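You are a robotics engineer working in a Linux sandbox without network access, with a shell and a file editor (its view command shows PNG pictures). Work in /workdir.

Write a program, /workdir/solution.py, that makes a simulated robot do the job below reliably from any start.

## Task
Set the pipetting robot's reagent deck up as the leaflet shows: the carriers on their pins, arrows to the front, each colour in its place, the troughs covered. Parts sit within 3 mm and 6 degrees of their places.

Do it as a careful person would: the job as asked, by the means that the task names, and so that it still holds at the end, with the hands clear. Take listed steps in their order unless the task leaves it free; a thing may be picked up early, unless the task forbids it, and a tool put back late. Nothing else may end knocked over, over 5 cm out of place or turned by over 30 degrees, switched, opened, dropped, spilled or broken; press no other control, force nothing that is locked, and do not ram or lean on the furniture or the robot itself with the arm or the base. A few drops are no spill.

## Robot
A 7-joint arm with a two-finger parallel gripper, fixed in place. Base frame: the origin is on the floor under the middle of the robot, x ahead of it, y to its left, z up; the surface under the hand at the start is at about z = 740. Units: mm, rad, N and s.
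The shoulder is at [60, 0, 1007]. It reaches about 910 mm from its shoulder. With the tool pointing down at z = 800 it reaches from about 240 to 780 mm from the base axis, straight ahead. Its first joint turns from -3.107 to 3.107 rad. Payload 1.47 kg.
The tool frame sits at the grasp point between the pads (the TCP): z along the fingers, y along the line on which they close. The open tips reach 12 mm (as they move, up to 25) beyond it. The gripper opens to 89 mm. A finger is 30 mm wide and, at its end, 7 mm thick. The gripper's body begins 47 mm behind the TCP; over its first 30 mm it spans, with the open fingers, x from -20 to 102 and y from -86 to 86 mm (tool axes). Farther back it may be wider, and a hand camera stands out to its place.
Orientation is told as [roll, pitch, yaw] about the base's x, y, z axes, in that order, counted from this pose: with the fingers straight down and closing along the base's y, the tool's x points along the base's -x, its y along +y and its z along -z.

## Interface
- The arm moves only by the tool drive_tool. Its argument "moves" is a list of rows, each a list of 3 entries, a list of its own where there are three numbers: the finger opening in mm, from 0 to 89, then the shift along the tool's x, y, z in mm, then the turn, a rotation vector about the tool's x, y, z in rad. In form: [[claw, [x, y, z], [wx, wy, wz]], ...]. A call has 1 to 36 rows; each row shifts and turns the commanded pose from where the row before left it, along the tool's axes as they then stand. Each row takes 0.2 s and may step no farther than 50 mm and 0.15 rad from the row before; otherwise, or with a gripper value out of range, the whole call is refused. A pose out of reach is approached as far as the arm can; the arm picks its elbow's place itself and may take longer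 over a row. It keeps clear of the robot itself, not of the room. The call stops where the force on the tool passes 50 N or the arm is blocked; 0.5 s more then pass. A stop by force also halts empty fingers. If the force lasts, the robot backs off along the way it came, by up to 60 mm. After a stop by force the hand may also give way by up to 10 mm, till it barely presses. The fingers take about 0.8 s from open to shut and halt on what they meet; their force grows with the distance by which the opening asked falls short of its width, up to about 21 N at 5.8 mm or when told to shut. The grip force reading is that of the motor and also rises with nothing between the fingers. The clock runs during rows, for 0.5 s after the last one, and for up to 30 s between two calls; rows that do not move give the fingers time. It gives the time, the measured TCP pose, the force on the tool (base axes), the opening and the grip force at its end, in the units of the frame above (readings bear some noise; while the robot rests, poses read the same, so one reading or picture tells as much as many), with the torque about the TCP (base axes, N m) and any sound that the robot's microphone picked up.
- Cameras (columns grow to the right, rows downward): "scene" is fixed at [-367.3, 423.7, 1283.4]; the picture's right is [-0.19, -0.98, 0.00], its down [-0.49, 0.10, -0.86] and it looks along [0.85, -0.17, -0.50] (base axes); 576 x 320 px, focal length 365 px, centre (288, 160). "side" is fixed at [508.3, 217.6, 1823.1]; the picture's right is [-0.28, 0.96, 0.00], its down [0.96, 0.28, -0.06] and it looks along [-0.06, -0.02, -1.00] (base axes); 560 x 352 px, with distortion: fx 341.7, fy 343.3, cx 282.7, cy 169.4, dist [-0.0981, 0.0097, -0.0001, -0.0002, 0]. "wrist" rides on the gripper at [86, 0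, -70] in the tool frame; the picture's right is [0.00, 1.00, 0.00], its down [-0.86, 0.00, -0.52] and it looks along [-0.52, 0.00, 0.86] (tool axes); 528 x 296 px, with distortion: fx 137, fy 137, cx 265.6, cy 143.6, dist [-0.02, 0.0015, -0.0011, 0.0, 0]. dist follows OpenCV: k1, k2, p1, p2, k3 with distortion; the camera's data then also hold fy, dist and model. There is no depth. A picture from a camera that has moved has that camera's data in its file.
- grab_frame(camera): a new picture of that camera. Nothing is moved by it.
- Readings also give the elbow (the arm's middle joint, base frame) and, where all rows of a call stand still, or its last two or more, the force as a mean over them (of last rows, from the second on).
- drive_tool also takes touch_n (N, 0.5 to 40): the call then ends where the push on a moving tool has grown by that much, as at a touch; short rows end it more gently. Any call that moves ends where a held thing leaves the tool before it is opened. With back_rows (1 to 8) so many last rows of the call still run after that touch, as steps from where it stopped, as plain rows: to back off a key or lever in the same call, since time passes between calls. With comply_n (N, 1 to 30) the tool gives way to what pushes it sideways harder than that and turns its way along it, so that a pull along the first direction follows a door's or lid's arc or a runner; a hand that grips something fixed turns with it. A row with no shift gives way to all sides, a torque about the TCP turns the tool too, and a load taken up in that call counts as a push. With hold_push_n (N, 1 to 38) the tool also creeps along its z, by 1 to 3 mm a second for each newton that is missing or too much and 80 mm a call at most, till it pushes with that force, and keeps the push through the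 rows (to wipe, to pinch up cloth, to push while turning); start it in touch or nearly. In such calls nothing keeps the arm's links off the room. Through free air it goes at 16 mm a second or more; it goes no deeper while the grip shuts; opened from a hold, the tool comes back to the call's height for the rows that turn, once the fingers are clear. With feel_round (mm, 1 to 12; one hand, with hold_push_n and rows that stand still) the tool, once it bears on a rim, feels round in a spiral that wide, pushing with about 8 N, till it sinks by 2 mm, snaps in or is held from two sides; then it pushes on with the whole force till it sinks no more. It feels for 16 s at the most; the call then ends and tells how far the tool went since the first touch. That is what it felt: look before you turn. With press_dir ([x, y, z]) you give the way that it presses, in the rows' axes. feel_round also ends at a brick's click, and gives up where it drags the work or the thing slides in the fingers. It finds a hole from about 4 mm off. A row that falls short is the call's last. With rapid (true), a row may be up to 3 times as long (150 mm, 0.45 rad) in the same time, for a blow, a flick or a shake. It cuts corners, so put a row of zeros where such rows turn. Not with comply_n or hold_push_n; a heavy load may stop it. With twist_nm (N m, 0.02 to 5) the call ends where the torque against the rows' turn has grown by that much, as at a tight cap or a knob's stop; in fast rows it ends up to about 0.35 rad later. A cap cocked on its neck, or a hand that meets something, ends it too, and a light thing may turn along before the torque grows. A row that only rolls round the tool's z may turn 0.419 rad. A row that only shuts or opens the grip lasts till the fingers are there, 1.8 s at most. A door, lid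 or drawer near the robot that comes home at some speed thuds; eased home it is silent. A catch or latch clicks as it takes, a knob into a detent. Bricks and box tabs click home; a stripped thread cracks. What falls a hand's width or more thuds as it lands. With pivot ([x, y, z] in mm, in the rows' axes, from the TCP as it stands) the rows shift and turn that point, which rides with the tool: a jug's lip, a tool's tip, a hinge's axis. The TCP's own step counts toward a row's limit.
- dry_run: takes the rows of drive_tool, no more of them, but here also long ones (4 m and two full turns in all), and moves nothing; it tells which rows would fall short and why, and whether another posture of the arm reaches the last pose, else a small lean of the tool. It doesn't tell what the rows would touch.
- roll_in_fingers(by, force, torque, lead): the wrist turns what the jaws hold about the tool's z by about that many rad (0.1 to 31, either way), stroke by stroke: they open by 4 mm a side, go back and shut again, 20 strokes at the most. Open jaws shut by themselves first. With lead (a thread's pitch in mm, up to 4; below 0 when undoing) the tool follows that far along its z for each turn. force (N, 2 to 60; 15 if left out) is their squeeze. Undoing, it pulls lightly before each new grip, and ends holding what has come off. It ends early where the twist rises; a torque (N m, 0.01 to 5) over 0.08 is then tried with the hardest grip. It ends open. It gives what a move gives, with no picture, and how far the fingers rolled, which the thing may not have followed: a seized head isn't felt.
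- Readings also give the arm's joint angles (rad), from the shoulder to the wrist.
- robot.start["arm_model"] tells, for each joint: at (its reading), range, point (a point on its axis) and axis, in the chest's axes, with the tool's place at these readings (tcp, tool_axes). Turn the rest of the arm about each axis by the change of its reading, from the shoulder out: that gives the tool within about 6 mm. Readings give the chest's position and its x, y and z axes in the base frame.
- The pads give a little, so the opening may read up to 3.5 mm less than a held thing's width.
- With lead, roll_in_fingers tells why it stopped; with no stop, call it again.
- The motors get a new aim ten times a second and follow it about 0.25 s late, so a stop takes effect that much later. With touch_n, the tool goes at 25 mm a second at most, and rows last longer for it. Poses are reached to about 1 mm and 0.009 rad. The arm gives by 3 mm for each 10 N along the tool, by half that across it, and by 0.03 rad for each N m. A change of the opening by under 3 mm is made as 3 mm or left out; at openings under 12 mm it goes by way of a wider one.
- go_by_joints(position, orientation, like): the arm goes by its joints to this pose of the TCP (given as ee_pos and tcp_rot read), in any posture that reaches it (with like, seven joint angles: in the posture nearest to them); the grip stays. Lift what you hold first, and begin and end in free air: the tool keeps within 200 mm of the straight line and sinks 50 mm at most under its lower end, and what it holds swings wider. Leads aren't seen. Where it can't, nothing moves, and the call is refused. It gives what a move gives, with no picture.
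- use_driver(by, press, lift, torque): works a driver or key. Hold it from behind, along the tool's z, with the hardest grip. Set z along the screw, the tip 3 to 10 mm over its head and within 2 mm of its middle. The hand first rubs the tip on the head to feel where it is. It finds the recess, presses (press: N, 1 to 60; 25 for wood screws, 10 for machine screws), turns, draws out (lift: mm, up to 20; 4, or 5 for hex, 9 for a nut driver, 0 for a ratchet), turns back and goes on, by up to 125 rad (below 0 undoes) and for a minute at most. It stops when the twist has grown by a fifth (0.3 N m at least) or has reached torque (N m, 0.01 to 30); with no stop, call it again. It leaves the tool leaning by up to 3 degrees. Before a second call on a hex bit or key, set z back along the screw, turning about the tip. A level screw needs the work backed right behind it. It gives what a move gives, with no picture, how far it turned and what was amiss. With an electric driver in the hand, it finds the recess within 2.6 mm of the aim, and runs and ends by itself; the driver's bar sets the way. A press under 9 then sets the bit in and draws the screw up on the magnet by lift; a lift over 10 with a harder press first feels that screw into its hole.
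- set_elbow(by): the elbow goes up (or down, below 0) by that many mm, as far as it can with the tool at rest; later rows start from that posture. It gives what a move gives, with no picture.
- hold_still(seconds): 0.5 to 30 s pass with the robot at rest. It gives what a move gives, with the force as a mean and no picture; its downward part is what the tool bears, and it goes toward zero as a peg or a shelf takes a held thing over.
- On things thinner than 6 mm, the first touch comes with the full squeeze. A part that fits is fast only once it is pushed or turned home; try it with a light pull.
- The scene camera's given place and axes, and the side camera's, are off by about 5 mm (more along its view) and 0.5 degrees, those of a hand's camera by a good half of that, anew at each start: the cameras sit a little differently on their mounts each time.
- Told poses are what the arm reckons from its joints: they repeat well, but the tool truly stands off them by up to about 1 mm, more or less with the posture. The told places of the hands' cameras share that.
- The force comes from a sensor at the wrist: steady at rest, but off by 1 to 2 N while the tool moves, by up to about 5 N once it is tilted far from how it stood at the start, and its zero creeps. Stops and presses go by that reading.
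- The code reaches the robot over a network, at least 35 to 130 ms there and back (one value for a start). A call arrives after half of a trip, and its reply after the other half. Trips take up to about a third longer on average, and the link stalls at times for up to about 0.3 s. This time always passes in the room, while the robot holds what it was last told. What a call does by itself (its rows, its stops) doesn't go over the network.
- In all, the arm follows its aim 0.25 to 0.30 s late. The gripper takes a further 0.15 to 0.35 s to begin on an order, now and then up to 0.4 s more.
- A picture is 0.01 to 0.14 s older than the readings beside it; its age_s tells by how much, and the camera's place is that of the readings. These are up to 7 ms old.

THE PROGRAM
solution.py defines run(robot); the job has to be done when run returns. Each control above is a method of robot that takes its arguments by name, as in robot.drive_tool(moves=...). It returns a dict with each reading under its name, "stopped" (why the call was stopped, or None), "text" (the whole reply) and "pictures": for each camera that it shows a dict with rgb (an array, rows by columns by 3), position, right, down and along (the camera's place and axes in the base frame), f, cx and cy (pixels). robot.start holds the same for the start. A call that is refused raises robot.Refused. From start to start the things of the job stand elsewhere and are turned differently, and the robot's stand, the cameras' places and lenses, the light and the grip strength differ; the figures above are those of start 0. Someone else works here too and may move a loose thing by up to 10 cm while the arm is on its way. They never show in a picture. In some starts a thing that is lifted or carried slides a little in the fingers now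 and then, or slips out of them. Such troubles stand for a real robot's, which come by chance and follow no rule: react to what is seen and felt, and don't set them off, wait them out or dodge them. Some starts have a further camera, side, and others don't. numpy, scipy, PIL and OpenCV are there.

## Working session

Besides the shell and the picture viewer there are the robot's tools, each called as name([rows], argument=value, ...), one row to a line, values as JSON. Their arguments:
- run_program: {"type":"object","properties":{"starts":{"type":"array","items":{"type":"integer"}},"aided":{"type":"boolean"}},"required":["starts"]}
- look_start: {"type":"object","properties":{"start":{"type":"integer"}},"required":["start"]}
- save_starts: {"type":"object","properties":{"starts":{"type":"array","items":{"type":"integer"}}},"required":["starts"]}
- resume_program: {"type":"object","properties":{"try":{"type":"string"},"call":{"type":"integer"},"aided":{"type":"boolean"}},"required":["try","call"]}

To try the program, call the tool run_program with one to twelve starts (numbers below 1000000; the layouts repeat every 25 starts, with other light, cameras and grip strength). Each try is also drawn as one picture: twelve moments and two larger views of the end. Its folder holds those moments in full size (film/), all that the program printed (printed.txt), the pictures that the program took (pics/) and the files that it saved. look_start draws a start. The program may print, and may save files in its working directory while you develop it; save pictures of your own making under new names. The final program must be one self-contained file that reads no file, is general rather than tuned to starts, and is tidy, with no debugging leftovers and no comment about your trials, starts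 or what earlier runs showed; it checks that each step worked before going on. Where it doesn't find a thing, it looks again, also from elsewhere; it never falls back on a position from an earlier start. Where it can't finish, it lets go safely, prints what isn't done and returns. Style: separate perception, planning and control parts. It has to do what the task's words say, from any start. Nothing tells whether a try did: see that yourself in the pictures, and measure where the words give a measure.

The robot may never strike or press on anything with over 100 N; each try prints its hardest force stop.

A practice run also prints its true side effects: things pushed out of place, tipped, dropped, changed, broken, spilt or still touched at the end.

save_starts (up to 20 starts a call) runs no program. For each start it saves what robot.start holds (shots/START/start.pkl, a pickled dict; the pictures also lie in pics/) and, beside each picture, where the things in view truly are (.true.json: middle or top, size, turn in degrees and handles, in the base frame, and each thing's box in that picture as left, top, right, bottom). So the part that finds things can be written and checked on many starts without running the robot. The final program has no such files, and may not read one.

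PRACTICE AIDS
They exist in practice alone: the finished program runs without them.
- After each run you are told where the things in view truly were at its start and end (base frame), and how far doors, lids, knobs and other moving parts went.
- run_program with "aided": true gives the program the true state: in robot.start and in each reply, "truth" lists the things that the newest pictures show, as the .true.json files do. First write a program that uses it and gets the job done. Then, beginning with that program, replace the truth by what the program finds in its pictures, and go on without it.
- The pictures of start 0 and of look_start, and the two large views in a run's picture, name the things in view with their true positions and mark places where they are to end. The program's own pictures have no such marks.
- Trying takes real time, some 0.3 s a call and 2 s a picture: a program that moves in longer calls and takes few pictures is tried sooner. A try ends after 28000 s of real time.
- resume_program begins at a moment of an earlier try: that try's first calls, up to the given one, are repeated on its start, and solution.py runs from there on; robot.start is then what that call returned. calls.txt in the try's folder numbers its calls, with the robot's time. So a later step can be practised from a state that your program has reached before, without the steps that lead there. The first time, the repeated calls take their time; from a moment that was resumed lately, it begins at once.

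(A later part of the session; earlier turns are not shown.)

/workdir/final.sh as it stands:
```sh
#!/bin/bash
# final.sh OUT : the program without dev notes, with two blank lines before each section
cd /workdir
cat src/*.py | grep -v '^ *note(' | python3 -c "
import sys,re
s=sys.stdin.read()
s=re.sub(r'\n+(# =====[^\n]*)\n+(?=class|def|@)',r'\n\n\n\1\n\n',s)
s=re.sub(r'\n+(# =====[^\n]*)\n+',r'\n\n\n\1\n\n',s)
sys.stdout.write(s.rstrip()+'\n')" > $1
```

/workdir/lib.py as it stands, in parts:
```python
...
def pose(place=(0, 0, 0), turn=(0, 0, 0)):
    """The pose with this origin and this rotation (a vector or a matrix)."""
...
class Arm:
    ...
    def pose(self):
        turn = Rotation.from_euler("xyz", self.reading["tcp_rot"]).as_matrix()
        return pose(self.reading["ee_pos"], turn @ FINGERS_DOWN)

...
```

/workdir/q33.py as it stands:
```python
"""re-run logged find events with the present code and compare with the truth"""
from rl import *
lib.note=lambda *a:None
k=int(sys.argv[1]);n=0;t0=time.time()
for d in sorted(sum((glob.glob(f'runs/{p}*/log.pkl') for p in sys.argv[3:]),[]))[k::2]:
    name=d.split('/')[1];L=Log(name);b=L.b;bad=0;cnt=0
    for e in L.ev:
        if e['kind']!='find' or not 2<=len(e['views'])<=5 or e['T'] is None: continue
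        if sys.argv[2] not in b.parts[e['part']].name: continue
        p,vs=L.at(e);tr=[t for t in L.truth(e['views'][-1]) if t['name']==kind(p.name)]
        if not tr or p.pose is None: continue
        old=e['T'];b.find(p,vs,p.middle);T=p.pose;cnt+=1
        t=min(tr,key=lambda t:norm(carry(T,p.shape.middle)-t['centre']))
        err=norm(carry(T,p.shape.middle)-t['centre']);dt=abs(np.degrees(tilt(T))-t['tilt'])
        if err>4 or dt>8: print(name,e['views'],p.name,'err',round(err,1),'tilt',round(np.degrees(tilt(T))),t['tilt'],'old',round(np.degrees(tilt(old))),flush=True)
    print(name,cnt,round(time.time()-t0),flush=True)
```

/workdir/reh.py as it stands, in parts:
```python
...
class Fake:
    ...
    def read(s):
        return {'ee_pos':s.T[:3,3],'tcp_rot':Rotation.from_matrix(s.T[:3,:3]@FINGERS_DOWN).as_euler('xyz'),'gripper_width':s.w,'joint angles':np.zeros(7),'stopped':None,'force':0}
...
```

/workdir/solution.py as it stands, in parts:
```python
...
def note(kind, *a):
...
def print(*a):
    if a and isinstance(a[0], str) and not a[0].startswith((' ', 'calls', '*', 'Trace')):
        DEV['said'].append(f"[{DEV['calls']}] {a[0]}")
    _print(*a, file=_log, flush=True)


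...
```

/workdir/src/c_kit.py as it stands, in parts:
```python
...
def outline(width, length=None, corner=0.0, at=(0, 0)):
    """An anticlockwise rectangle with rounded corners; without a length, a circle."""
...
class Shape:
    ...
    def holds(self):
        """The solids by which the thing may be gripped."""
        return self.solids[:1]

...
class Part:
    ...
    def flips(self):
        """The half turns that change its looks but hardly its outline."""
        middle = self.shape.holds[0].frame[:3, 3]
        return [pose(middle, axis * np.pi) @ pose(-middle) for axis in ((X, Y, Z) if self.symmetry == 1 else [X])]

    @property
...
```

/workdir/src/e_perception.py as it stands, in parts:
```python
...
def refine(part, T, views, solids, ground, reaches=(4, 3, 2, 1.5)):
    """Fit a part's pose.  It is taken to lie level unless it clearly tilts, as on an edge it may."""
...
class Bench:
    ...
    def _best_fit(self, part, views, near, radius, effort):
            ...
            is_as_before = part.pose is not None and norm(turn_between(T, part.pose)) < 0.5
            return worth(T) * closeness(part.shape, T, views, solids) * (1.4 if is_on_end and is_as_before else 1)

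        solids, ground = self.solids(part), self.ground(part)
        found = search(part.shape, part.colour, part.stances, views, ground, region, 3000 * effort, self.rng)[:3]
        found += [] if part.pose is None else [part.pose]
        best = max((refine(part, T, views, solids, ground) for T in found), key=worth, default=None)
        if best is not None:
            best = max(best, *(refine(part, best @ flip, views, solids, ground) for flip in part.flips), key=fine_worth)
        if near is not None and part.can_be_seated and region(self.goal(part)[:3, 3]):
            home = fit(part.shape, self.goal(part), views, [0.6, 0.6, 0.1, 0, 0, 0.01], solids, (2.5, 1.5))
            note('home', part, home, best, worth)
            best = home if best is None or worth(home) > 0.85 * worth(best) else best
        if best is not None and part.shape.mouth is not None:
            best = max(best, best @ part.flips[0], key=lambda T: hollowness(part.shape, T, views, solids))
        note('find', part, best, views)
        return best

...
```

```bash
cd /workdir && export OMP_NUM_THREADS=1 OPENBLAS_NUM_THREADS=1 && cp -r src src_034_before && python3 - <<'E'
import re
p='src/c_kit.py';s=open(p).read()
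old='''        """The half turns that change its looks but hardly its outline."""
        middle = self.shape.holds[0].frame[:3, 3]
        return [pose(middle, axis * np.pi) @ pose(-middle) for axis in ((X, Y, Z) if self.symmetry == 1 else [X])]
'''
new='''        """The half turns that change its looks but hardly its outline; a thing without flat sides has none."""
        middle, axes = self.shape.holds[0].frame[:3, 3], (X, Y, Z) if self.symmetry == 1 else [X]
        return [] if len(self.shape.slants) else [pose(middle, axis * np.pi) @ pose(-middle) for axis in axes]
'''
assert old in s;open(p,'w').write(s.replace(old,new))
p='src/e_perception.py';s=open(p).read()
old='''            best = max(best, *(refine(part, best @ flip, views, solids, ground) for flip in part.flips), key=fine_worth)
'''
new='''            flipped = [refine(part, best @ flip, views, solids, ground) for flip in part.flips]
            best = max([best] + flipped, key=fine_worth)
'''
assert old in s;open(p,'w').write(s.replace(old,new))
E
./build.sh lib; ls runs | sed 's/_start.*//' | sort | uniq -c | tail; (python3 q33.py 0 lid 033 032 > /tmp/l0.txt 2>&1 &) ; timeout 560 python3 q33.py 1 lid 033 032 > /tmp/l1.txt 2>&1; cat /tmp/l0.txt /tmp/l1.txt
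```

```text
      3 024
      2 025
      6 026
      6 027
      7 028
      6 029
      2 030
      4 031
     12 032
     12 033
032_start501 6 6
032_start505 7 15
032_start510 6 20
032_start516 6 26
032_start521 6 32
033_start517 8 40
033_start600 6 46
033_start604 6 52
033_start608 6 57
033_start612 6 63
032_start502 6 6
032_start507 6 12
032_start515 6 18
032_start519 6 24
032_start522 6 29
033_start524 8 37
033_start603 6 43
033_start606 6 48
033_start611 6 54
033_start613 12 64
```

```bash
cd /workdir && sleep 10; cat /tmp/l0.txt | tail -3; ls runs/033*/log.pkl
```

```text
033_start608 6 57
033_start612 6 63
033_start623 12 75
runs/033_start517/log.pkl
runs/033_start524/log.pkl
runs/033_start600/log.pkl
runs/033_start603/log.pkl
runs/033_start604/log.pkl
runs/033_start606/log.pkl
runs/033_start608/log.pkl
runs/033_start611/log.pkl
runs/033_start612/log.pkl
runs/033_start613/log.pkl
runs/033_start623/log.pkl
```

```bash
cd /workdir && cp -r src src_034 && ./final.sh solution.py && cp solution.py solution_final_b.py && python3 -c "
import ast;s=open('solution.py').read();ast.parse(s);print(len(s.splitlines()),max(map(len,s.splitlines())),'note(' in s)" && python3 -m pyflakes solution.py 2>&1 | head; free -m
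```

```text
1902 120 False
python3.13: No module named pyflakes
               total        used        free      shared  buff/cache   available
Mem:            3984         356        2486          13        1382        3628
Swap:              0           0           0
```

run_program(starts=[20000,20001,20002,20003,20004,20005,20006,20007])

```text
start 20000: the program ran to its end; ended at 842 s after 353 calls; force stops 0; side effects: none; picture: runs/034_start20000/film.png
truly, at the start (base frame, mm): deck plate middle [421.0, 251.0, 761.0], turned -45.0 degrees; trough carrier middle [163.0, 509.0, 758.0], turned -45.0 degrees; vial carrier middle [236.0, 438.0, 758.0], turned -45.0 degrees; tip carrier middle [281.0, 391.0, 758.0], turned -45.0 degrees; reagent trough middle [583.0, 169.0, 768.0], turned -135.0 degrees; trough lid middle [643.0, -76.0, 759.0], turned 128.0 degrees; reagent trough middle [636.0, 134.0, 768.0], turned -45.0 degrees; trough lid middle [520.0, 95.0, 759.0], turned 40.0 degrees; dye vial middle [695.0, -22.0, 777.0], turned -32.0 degrees; dye vial middle [772.0, 217.0, 769.0], turned -48.0 degrees; dye vial middle [364.0, 110.0, 777.0], turned 63.0 degrees; dye vial middle [774.0, 13.0, 769.0], turned 172.0 degrees; pipette tip rack middle [733.0, 57.0, 771.0], turned 120.0 degrees; used tip cup middle [780.0, 130.0, 767.0], turned -152.0 degrees; deck kit board middle [410.0, 240.0, 752.0], turned -45.0 degrees
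truly, at the end (base frame, mm): deck plate middle [421.0, 251.0, 761.0], turned -45.0 degrees; trough carrier middle [363.0, 309.0, 773.0], turned -45.0 degrees; vial carrier middle [421.0, 251.0, 773.0], turned -45.0 degrees; tip carrier middle [479.0, 193.0, 773.0], turned -45.0 degrees; reagent trough middle [338.0, 285.0, 788.0], turned -45.0 degrees; trough lid middle [338.0, 286.0, 812.0], turned 135.0 degrees; reagent trough middle [388.0, 334.0, 788.0], turned -45.0 degrees; trough lid middle [388.0, 335.0, 812.0], turned 135.0 degrees; dye vial middle [383.0, 214.0, 797.0], turned -24.0 degrees; dye vial middle [408.0, 239.0, 797.0], turned 95.0 degrees; dye vial middle [434.0, 264.0, 797.0], turned 88.0 degrees; dye vial middle [460.0, 290.0, 797.0], turned -102.0 degrees; pipette tip rack middle [456.0, 169.0, 791.0], turned 135.0 degrees; used tip cup middle [508.0, 222.0, 795.0], turned -146.0 degrees; deck kit board middle [410.0, 240.0, 752.0], turned -45.0 degrees; deck leaflet middle [638.0, 428.0, 873.0], turned -44.0 degrees
The deck is set up.

start 20001: the program ran to its end; ended at 1068 s after 416 calls; force stops 0; side effects: none; picture: runs/034_start20001/film.png
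truly, at the start (base frame, mm): deck plate middle [475.0, 380.0, 761.0], turned -90.0 degrees; trough carrier middle [458.0, 761.0, 758.0], turned 87.0 degrees; vial carrier middle [475.0, 667.0, 758.0], turned -90.0 degrees; tip carrier middle [475.0, 578.0, 758.0], turned -90.0 degrees; reagent trough middle [531.0, 192.0, 768.0], turned 167.0 degrees; trough lid middle [642.0, 0.0, 751.0], turned -168.0 degrees; reagent trough middle [544.0, 88.0, 768.0], turned -12.0 degrees; trough lid middle [417.0, 138.0, 759.0], turned -146.0 degrees; dye vial middle [336.0, 206.0, 777.0], turned -37.0 degrees; dye vial middle [297.0, 273.0, 769.0], turned -6.0 degrees; dye vial middle [455.0, -59.0, 749.0], turned 177.0 degrees; dye vial middle [314.0, 21.0, 769.0], turned 164.0 degrees; pipette tip rack middle [697.0, 98.0, 763.0], turned -17.0 degrees; used tip cup middle [304.0, 105.0, 767.0], turned -128.0 degrees; draining peg middle [409.0, -160.0, 793.0], turned -90.0 degrees; draining peg middle [361.0, -160.0, 793.0], turned -90.0 degrees
truly, at the end (base frame, mm): deck plate middle [475.0, 380.0, 761.0], turned -90.0 degrees; trough carrier middle [475.0, 463.0, 773.0], turned -90.0 degrees; vial carrier middle [475.0, 380.0, 773.0], turned -90.0 degrees; tip carrier middle [475.0, 298.0, 773.0], turned -90.0 degrees; reagent trough middle [440.0, 463.0, 788.0], turned 90.0 degrees; trough lid middle [440.0, 464.0, 812.0], turned 90.0 degrees; reagent trough middle [510.0, 463.0, 788.0], turned -89.0 degrees; trough lid middle [510.0, 463.0, 812.0], turned -89.0 degrees; dye vial middle [422.0, 380.0, 797.0], turned -34.0 degrees; dye vial middle [457.0, 381.0, 797.0], turned -49.0 degrees; dye vial middle [494.0, 381.0, 797.0], turned -2.0 degrees; dye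 vial middle [530.0, 380.0, 797.0], turned 143.0 degrees; pipette tip rack middle [442.0, 298.0, 791.0], turned 90.0 degrees; used tip cup middle [515.0, 299.0, 795.0], turned -128.0 degrees; deck kit board middle [460.0, 380.0, 752.0], turned -90.0 degrees; deck leaflet middle [754.0, 398.0, 873.0], turned -85.0 degrees
trough carrier: it slipped out of the fingers
The deck is set up.

start 20002: the program ran to its end; ended at 773 s after 347 calls; force stops 0; side effects: none; picture: runs/034_start20002/film.png
truly, at the start (base frame, mm): deck plate middle [421.0, 322.0, 761.0], turned -45.0 degrees; trough carrier middle [180.0, 631.0, 758.0], turned -56.0 degrees; vial carrier middle [226.0, 523.0, 758.0], turned -31.0 degrees; tip carrier middle [281.0, 462.0, 758.0], turned -45.0 degrees; reagent trough middle [598.0, 268.0, 768.0], turned -69.0 degrees; trough lid middle [528.0, 182.0, 759.0], turned -45.0 degrees; reagent trough middle [636.0, 205.0, 768.0], turned -45.0 degrees; trough lid middle [590.0, 146.0, 759.0], turned -112.0 degrees; dye vial middle [540.0, 101.0, 777.0], turned 95.0 degrees; dye vial middle [370.0, 146.0, 769.0], turned 76.0 degrees; dye vial middle [705.0, 40.0, 777.0], turned 53.0 degrees; dye vial middle [532.0, 6.0, 777.0], turned 138.0 degrees; pipette tip rack middle [758.0, 183.0, 768.0], turned 1.0 degrees; used tip cup middle [692.0, 134.0, 775.0], turned -58.0 degrees; deck kit board middle [410.0, 311.0, 752.0], turned -45.0 degrees
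truly, at the end (base frame, mm): deck plate middle [421.0, 322.0, 761.0], turned -45.0 degrees; trough carrier middle [363.0, 380.0, 773.0], turned -45.0 degrees; vial carrier middle [421.0, 322.0, 773.0], turned -45.0 degrees; tip carrier middle [479.0, 264.0, 773.0], turned -45.0 degrees; reagent trough middle [338.0, 356.0, 788.0], turned -45.0 degrees; trough lid middle [339.0, 356.0, 812.0], turned -45.0 degrees; reagent trough middle [388.0, 405.0, 788.0], turned -45.0 degrees; trough lid middle [389.0, 405.0, 812.0], turned -45.0 degrees; dye vial middle [384.0, 283.0, 797.0], turned 128.0 degrees; dye vial middle [409.0, 309.0, 797.0], turned 93.0 degrees; dye vial middle [435.0, 335.0, 797.0], turned 91.0 degrees; dye vial middle [460.0, 360.0, 797.0], turned 178.0 degrees; pipette tip rack middle [455.0, 240.0, 791.0], turned -45.0 degrees; used tip cup middle [508.0, 293.0, 795.0], turned -34.0 degrees; deck kit board middle [410.0, 311.0, 752.0], turned -45.0 degrees; deck leaflet middle [648.0, 499.0, 873.0], turned -47.0 degrees
The deck is set up.

start 20003: the program ran to its end; ended at 825 s after 351 calls; force stops 0; side effects: none; picture: runs/034_start20003/film.png
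truly, at the start (base frame, mm): deck plate middle [409.0, 384.0, 761.0], turned -46.0 degrees; trough carrier middle [157.0, 647.0, 758.0], turned -46.0 degrees; vial carrier middle [211.0, 591.0, 758.0], turned -46.0 degrees; tip carrier middle [272.0, 527.0, 758.0], turned -46.0 degrees; reagent trough middle [581.0, 306.0, 768.0], turned -46.0 degrees; trough lid middle [709.0, 104.0, 759.0], turned -18.0 degrees; reagent trough middle [623.0, 263.0, 768.0], turned -46.0 degrees; trough lid middle [753.0, 168.0, 759.0], turned 29.0 degrees; dye vial middle [340.0, 254.0, 777.0], turned 88.0 degrees; dye vial middle [747.0, 298.0, 769.0], turned 143.0 degrees; dye vial middle [537.0, 202.0, 777.0], turned -72.0 degrees; dye vial middle [392.0, 220.0, 777.0], turned -88.0 degrees; pipette tip rack middle [643.0, 54.0, 771.0], turned 129.0 degrees; used tip cup middle [603.0, 187.0, 775.0], turned -40.0 degrees; draining peg middle [722.0, -70.0, 793.0], turned -45.0 degrees; draining peg middle [756.0, -36.0, 793.0], turned -45.0 degrees
truly, at the end (base frame, mm): deck plate middle [409.0, 384.0, 761.0], turned -46.0 degrees; trough carrier middle [353.0, 442.0, 773.0], turned -46.0 degrees; vial carrier middle [409.0, 384.0, 773.0], turned -46.0 degrees; tip carrier middle [467.0, 325.0, 773.0], turned -46.0 degrees; reagent trough middle [328.0, 419.0, 788.0], turned -46.0 degrees; trough lid middle [378.0, 467.0, 812.0], turned -46.0 degrees; reagent trough middle [378.0, 467.0, 788.0], turned -46.0 degrees; trough lid middle [328.0, 419.0, 812.0], turned 134.0 degrees; dye vial middle [370.0, 347.0, 797.0], turned 137.0 degrees; dye vial middle [396.0, 372.0, 797.0], turned 161.0 degrees; dye vial middle [423.0, 396.0, 797.0], turned -32.0 degrees; dye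 vial middle [447.0, 421.0, 797.0], turned -92.0 degrees; pipette tip rack middle [442.0, 301.0, 791.0], turned 134.0 degrees; used tip cup middle [496.0, 353.0, 795.0], turned -19.0 degrees; deck kit board middle [399.0, 373.0, 752.0], turned -46.0 degrees; deck leaflet middle [593.0, 575.0, 873.0], turned -44.0 degrees
The deck is set up.

start 20004: the program ran to its end; ended at 834 s after 349 calls; force stops 0; side effects: none; picture: runs/034_start20004/film.png
truly, at the start (base frame, mm): deck plate middle [456.0, 286.0, 761.0], turned -45.0 degrees; trough carrier middle [189.0, 558.0, 758.0], turned 122.0 degrees; vial carrier middle [253.0, 489.0, 758.0], turned -45.0 degrees; tip carrier middle [316.0, 426.0, 758.0], turned -45.0 degrees; reagent trough middle [634.0, 233.0, 768.0], turned 142.0 degrees; trough lid middle [655.0, 71.0, 759.0], turned -42.0 degrees; reagent trough middle [672.0, 170.0, 768.0], turned -45.0 degrees; trough lid middle [529.0, -18.0, 757.0], turned 142.0 degrees; dye vial middle [814.0, 268.0, 769.0], turned -113.0 degrees; dye vial middle [640.0, 118.0, 777.0], turned 7.0 degrees; dye vial middle [397.0, 100.0, 769.0], turned 70.0 degrees; dye vial middle [742.0, 220.0, 769.0], turned -158.0 degrees; pipette tip rack middle [735.0, 106.0, 771.0], turned -45.0 degrees; used tip cup middle [638.0, -85.0, 775.0], turned 65.0 degrees; deck kit board middle [445.0, 276.0, 752.0], turned -45.0 degrees
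truly, at the end (base frame, mm): deck plate middle [456.0, 286.0, 761.0], turned -45.0 degrees; trough carrier middle [398.0, 345.0, 773.0], turned -45.0 degrees; vial carrier middle [457.0, 287.0, 773.0], turned -45.0 degrees; tip carrier middle [514.0, 229.0, 773.0], turned -45.0 degrees; reagent trough middle [374.0, 320.0, 788.0], turned -45.0 degrees; trough lid middle [375.0, 320.0, 812.0], turned -45.0 degrees; reagent trough middle [424.0, 370.0, 788.0], turned -45.0 degrees; trough lid middle [424.0, 369.0, 812.0], turned 134.0 degrees; dye vial middle [419.0, 248.0, 797.0], turned 37.0 degrees; dye vial middle [444.0, 274.0, 797.0], turned 47.0 degrees; dye vial middle [470.0, 299.0, 797.0], turned 93.0 degrees; dye vial middle [495.0, 325.0, 797.0], turned -145.0 degrees; pipette tip rack middle [491.0, 205.0, 791.0], turned -45.0 degrees; used tip cup middle [543.0, 257.0, 795.0], turned 99.0 degrees; deck kit board middle [446.0, 276.0, 752.0], turned -45.0 degrees; deck leaflet middle [639.0, 467.0, 873.0], turned -47.0 degrees
The deck is set up.

start 20005: the program ran to its end; ended at 878 s after 350 calls; force stops 0; side effects: none; picture: runs/034_start20005/film.png
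truly, at the start (base frame, mm): deck plate middle [375.0, 380.0, 761.0], turned -90.0 degrees; trough carrier middle [375.0, 745.0, 758.0], turned -90.0 degrees; vial carrier middle [375.0, 667.0, 758.0], turned -90.0 degrees; tip carrier middle [375.0, 578.0, 758.0], turned -90.0 degrees; reagent trough middle [460.0, 203.0, 768.0], turned -84.0 degrees; trough lid middle [451.0, -26.0, 759.0], turned -104.0 degrees; reagent trough middle [445.0, 145.0, 768.0], turned -90.0 degrees; trough lid middle [315.0, 23.0, 759.0], turned 83.0 degrees; dye vial middle [358.0, 221.0, 777.0], turned 29.0 degrees; dye vial middle [212.0, 363.0, 769.0], turned 173.0 degrees; dye vial middle [389.0, 0.0, 777.0], turned 139.0 degrees; dye vial middle [195.0, 161.0, 769.0], turned 110.0 degrees; pipette tip rack middle [562.0, 93.0, 763.0], turned -139.0 degrees; used tip cup middle [340.0, 81.0, 775.0], turned -156.0 degrees; deck leaflet middle [633.0, 376.0, 873.0], turned -87.0 degrees; deck kit board middle [360.0, 380.0, 752.0], turned -90.0 degrees
truly, at the end (base frame, mm): deck plate middle [375.0, 380.0, 761.0], turned -90.0 degrees; trough carrier middle [375.0, 462.0, 773.0], turned -90.0 degrees; vial carrier middle [375.0, 381.0, 773.0], turned -90.0 degrees; tip carrier middle [375.0, 298.0, 773.0], turned -90.0 degrees; reagent trough middle [341.0, 463.0, 788.0], turned -90.0 degrees; trough lid middle [341.0, 462.0, 812.0], turned -90.0 degrees; reagent trough middle [411.0, 463.0, 788.0], turned -90.0 degrees; trough lid middle [411.0, 462.0, 812.0], turned 90.0 degrees; dye vial middle [322.0, 381.0, 797.0], turned 20.0 degrees; dye vial middle [357.0, 380.0, 797.0], turned 111.0 degrees; dye vial middle [394.0, 381.0, 797.0], turned 142.0 degrees; dye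 vial middle [430.0, 381.0, 797.0], turned 93.0 degrees; pipette tip rack middle [342.0, 299.0, 791.0], turned 90.0 degrees; used tip cup middle [416.0, 298.0, 795.0], turned -124.0 degrees; deck kit board middle [360.0, 380.0, 752.0], turned -90.0 degrees; deck leaflet middle [633.0, 376.0, 873.0], turned -87.0 degrees
The deck is set up.

start 20006: the program ran to its end; ended at 970 s after 391 calls; force stops 0; side effects: none; picture: runs/034_start20006/film.png
truly, at the start (base frame, mm): deck plate middle [425.0, 330.0, 761.0], turned -90.0 degrees; trough carrier middle [425.0, 695.0, 758.0], turned -90.0 degrees; vial carrier middle [425.0, 617.0, 758.0], turned -90.0 degrees; tip carrier middle [459.0, 542.0, 758.0], turned 98.0 degrees; reagent trough middle [495.0, 155.0, 768.0], turned -90.0 degrees; trough lid middle [469.0, -78.0, 759.0], turned -130.0 degrees; reagent trough middle [500.0, 43.0, 768.0], turned 3.0 degrees; trough lid middle [263.0, 156.0, 752.0], turned 180.0 degrees; dye vial middle [296.0, -26.0, 777.0], turned -56.0 degrees; dye vial middle [553.0, 116.0, 769.0], turned -109.0 degrees; dye vial middle [344.0, -47.0, 777.0], turned 152.0 degrees; dye vial middle [251.0, -63.0, 769.0], turned -61.0 degrees; pipette tip rack middle [703.0, 45.0, 763.0], turned -83.0 degrees; used tip cup middle [359.0, 137.0, 775.0], turned -24.0 degrees; deck leaflet middle [694.0, 321.0, 873.0], turned -85.0 degrees; deck kit board middle [410.0, 330.0, 752.0], turned -90.0 degrees
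truly, at the end (base frame, mm): deck plate middle [425.0, 330.0, 761.0], turned -90.0 degrees; trough carrier middle [425.0, 413.0, 773.0], turned -90.0 degrees; vial carrier middle [425.0, 330.0, 773.0], turned -90.0 degrees; tip carrier middle [425.0, 249.0, 773.0], turned -90.0 degrees; reagent trough middle [389.0, 413.0, 788.0], turned -90.0 degrees; trough lid middle [460.0, 412.0, 812.0], turned 90.0 degrees; reagent trough middle [460.0, 412.0, 788.0], turned -90.0 degrees; trough lid middle [388.0, 413.0, 812.0], turned 90.0 degrees; dye vial middle [372.0, 330.0, 797.0], turned -85.0 degrees; dye vial middle [408.0, 330.0, 797.0], turned -82.0 degrees; dye vial middle [444.0, 330.0, 797.0], turned 136.0 degrees; dye vial middle [480.0, 330.0, 797.0], turned -9.0 degrees; pipette tip rack middle [392.0, 249.0, 791.0], turned 90.0 degrees; used tip cup middle [466.0, 249.0, 795.0], turned -16.0 degrees; deck kit board middle [410.0, 330.0, 752.0], turned -90.0 degrees; deck leaflet middle [694.0, 321.0, 873.0], turned -85.0 degrees
vial carrier: it slipped out of the fingers
red vial: it is not between the fingers
The deck is set up.

start 20007: the program ran to its end; ended at 818 s after 354 calls; force stops 0; side effects: none; picture: runs/034_start20007/film.png
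truly, at the start (base frame, mm): deck plate middle [425.0, -70.0, 761.0], turned -90.0 degrees; trough carrier middle [425.0, 295.0, 758.0], turned -90.0 degrees; vial carrier middle [425.0, 217.0, 758.0], turned -90.0 degrees; tip carrier middle [425.0, 128.0, 758.0], turned -90.0 degrees; reagent trough middle [495.0, -245.0, 768.0], turned -90.0 degrees; trough lid middle [280.0, -180.0, 759.0], turned 20.0 degrees; reagent trough middle [506.0, -313.0, 768.0], turned 158.0 degrees; trough lid middle [659.0, -370.0, 751.0], turned 51.0 degrees; dye vial middle [430.0, -326.0, 777.0], turned -28.0 degrees; dye vial middle [430.0, -489.0, 769.0], turned -115.0 degrees; dye vial middle [252.0, -293.0, 769.0], turned 145.0 degrees; dye vial middle [534.0, -372.0, 777.0], turned -98.0 degrees; pipette tip rack middle [501.0, -494.0, 768.0], turned 66.0 degrees; used tip cup middle [372.0, -474.0, 775.0], turned 6.0 degrees; deck kit board middle [410.0, -70.0, 752.0], turned -90.0 degrees; deck leaflet middle [670.0, -99.0, 873.0], turned -90.0 degrees
truly, at the end (base frame, mm): deck plate middle [425.0, -70.0, 761.0], turned -90.0 degrees; trough carrier middle [425.0, 12.0, 773.0], turned -90.0 degrees; vial carrier middle [425.0, -70.0, 773.0], turned -90.0 degrees; tip carrier middle [425.0, -152.0, 773.0], turned -90.0 degrees; reagent trough middle [391.0, 12.0, 788.0], turned -90.0 degrees; trough lid middle [461.0, 13.0, 812.0], turned 90.0 degrees; reagent trough middle [461.0, 12.0, 788.0], turned -90.0 degrees; trough lid middle [391.0, 12.0, 812.0], turned -90.0 degrees; dye vial middle [372.0, -71.0, 797.0], turned 5.0 degrees; dye vial middle [408.0, -71.0, 797.0], turned -73.0 degrees; dye vial middle [443.0, -71.0, 797.0], turned -125.0 degrees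; dye vial middle [480.0, -70.0, 797.0], turned -62.0 degrees; pipette tip rack middle [391.0, -153.0, 791.0], turned -90.0 degrees; used tip cup middle [465.0, -153.0, 795.0], turned 46.0 degrees; deck kit board middle [410.0, -70.0, 752.0], turned -90.0 degrees; deck leaflet middle [670.0, -99.0, 873.0], turned -90.0 degrees
The deck is set up.
```

```bash
cd /workdir && ls runs/034_start20000 runs/034_start20000/film; ls runs/034_start20000/pics | tail -5; ls *.py | tr '\n' ' '
```

```text
runs/034_start20000:
calls.txt
film
film.png
pics
printed.txt
solution.py

runs/034_start20000/film:
00_0s.png
01_25s.png
02_62s.png
03_119s.png
04_153s.png
05_193s.png
06_262s.png
07_327s.png
08_409s.png
09_509s.png
10_683s.png
11_842s.png
394_wrist.png
396_wrist.json
396_wrist.png
398_wrist.json
398_wrist.png
c3.py ck.py col.py dev.py ds.py dv.py ed.py exlib.py final.py ih.py ihs.py ihv.py ins.py k1.py lf.py lf2.py lf3.py lib.py lib_old.py m1.py m2.py meas.py mem.py mk_ih.py mv.py note.py p1.py p10.py p11.py p2.py p3.py p4.py p5.py p6.py p7.py p8.py p9.py q1.py q10.py q11.py q12.py q13.py q14.py q15.py q16.py q17.py q18.py q19.py q2.py q20.py q21.py q22.py q23.py q24.py q25.py q26.py q27.py q28.py q29.py q3.py q30.py q31.py q32.py q33.py q4.py q5.py q6.py q7.py q8.py q9.py r1.py r2.py reh.py rl.py sab.py sm.py solution.py solution_016.py solution_final_a.py solution_final_b.py sv.py t1.py t2.py t3.py t4.py t5.py t6.py t7.py t8.py t9.py tab.py tum.py x1.py 
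```

View /workdir/runs/034_start20001/film.png

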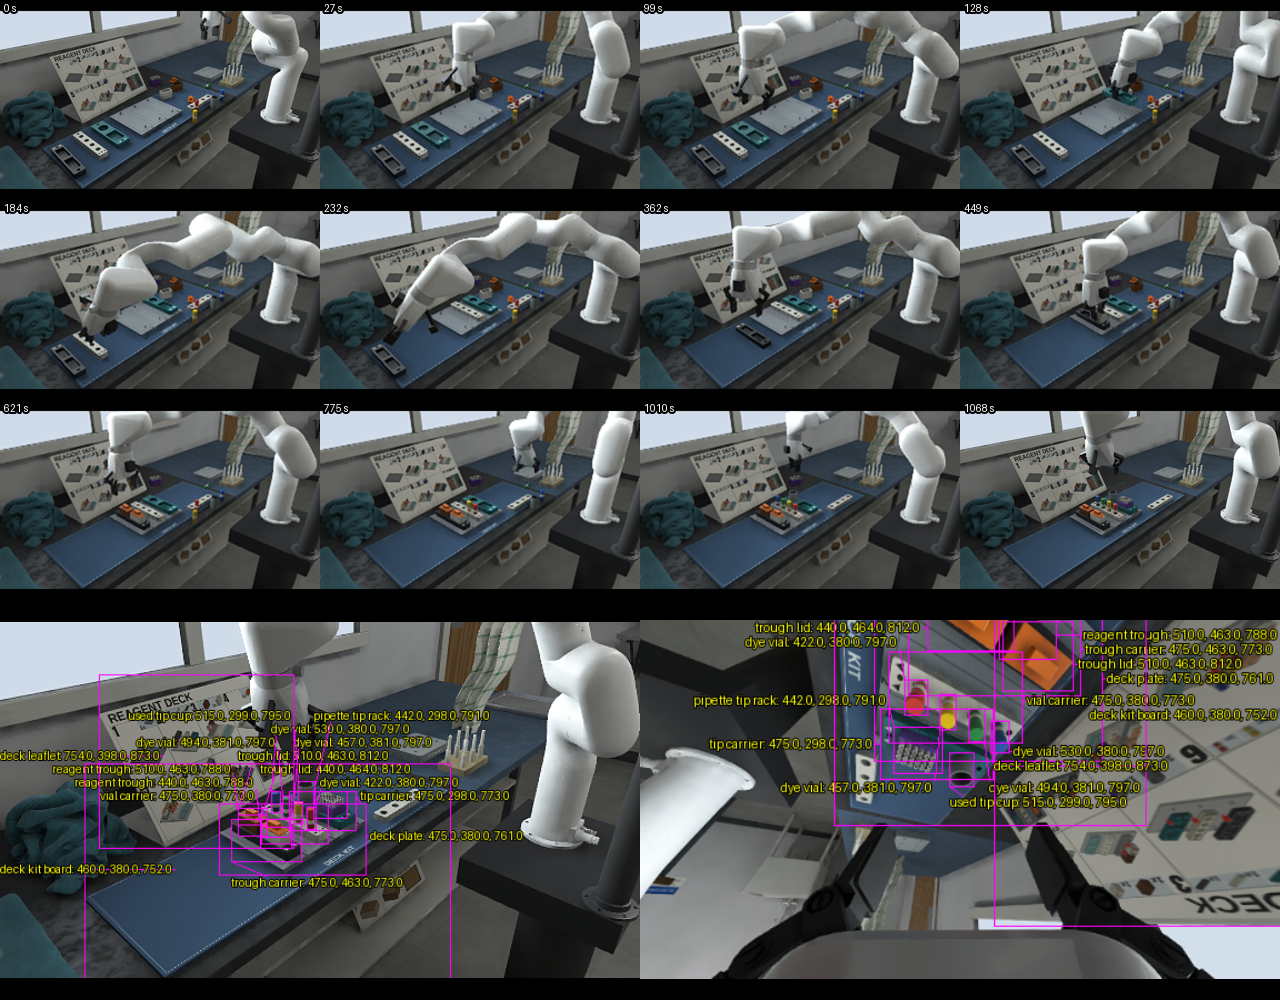

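```bash
cd /workdir && cat > endm.py <<'E'
import sys,glob,cv2,numpy as np
tiles=[]
for d in sorted(sum((glob.glob(f'runs/{p}*') for p in sys.argv[1:]),[])):
    f=sorted(glob.glob(d+'/pics/*_wrist.png'),key=lambda s:int(s.split('/')[-1].split('_')[0]))[-2]
    im=cv2.imread(f)[15:175,175:355];im=cv2.resize(im,None,fx=2.2,fy=2.2,interpolation=cv2.INTER_CUBIC)
    im=np.clip(im*(200/np.percentile(im,97)),0,255).astype(np.uint8)
    cv2.putText(im,d.split('start')[1],(4,18),0,0.6,(0,255,255),2);tiles.append(im)
while len(tiles)%4:tiles.append(tiles[0]*0)
cv2.imwrite('v/end.png',np.vstack([np.hstack(tiles[i:i+4]) for i in range(0,len(tiles),4)]))
E
python3 endm.py 034
```

```text
(no output)
```

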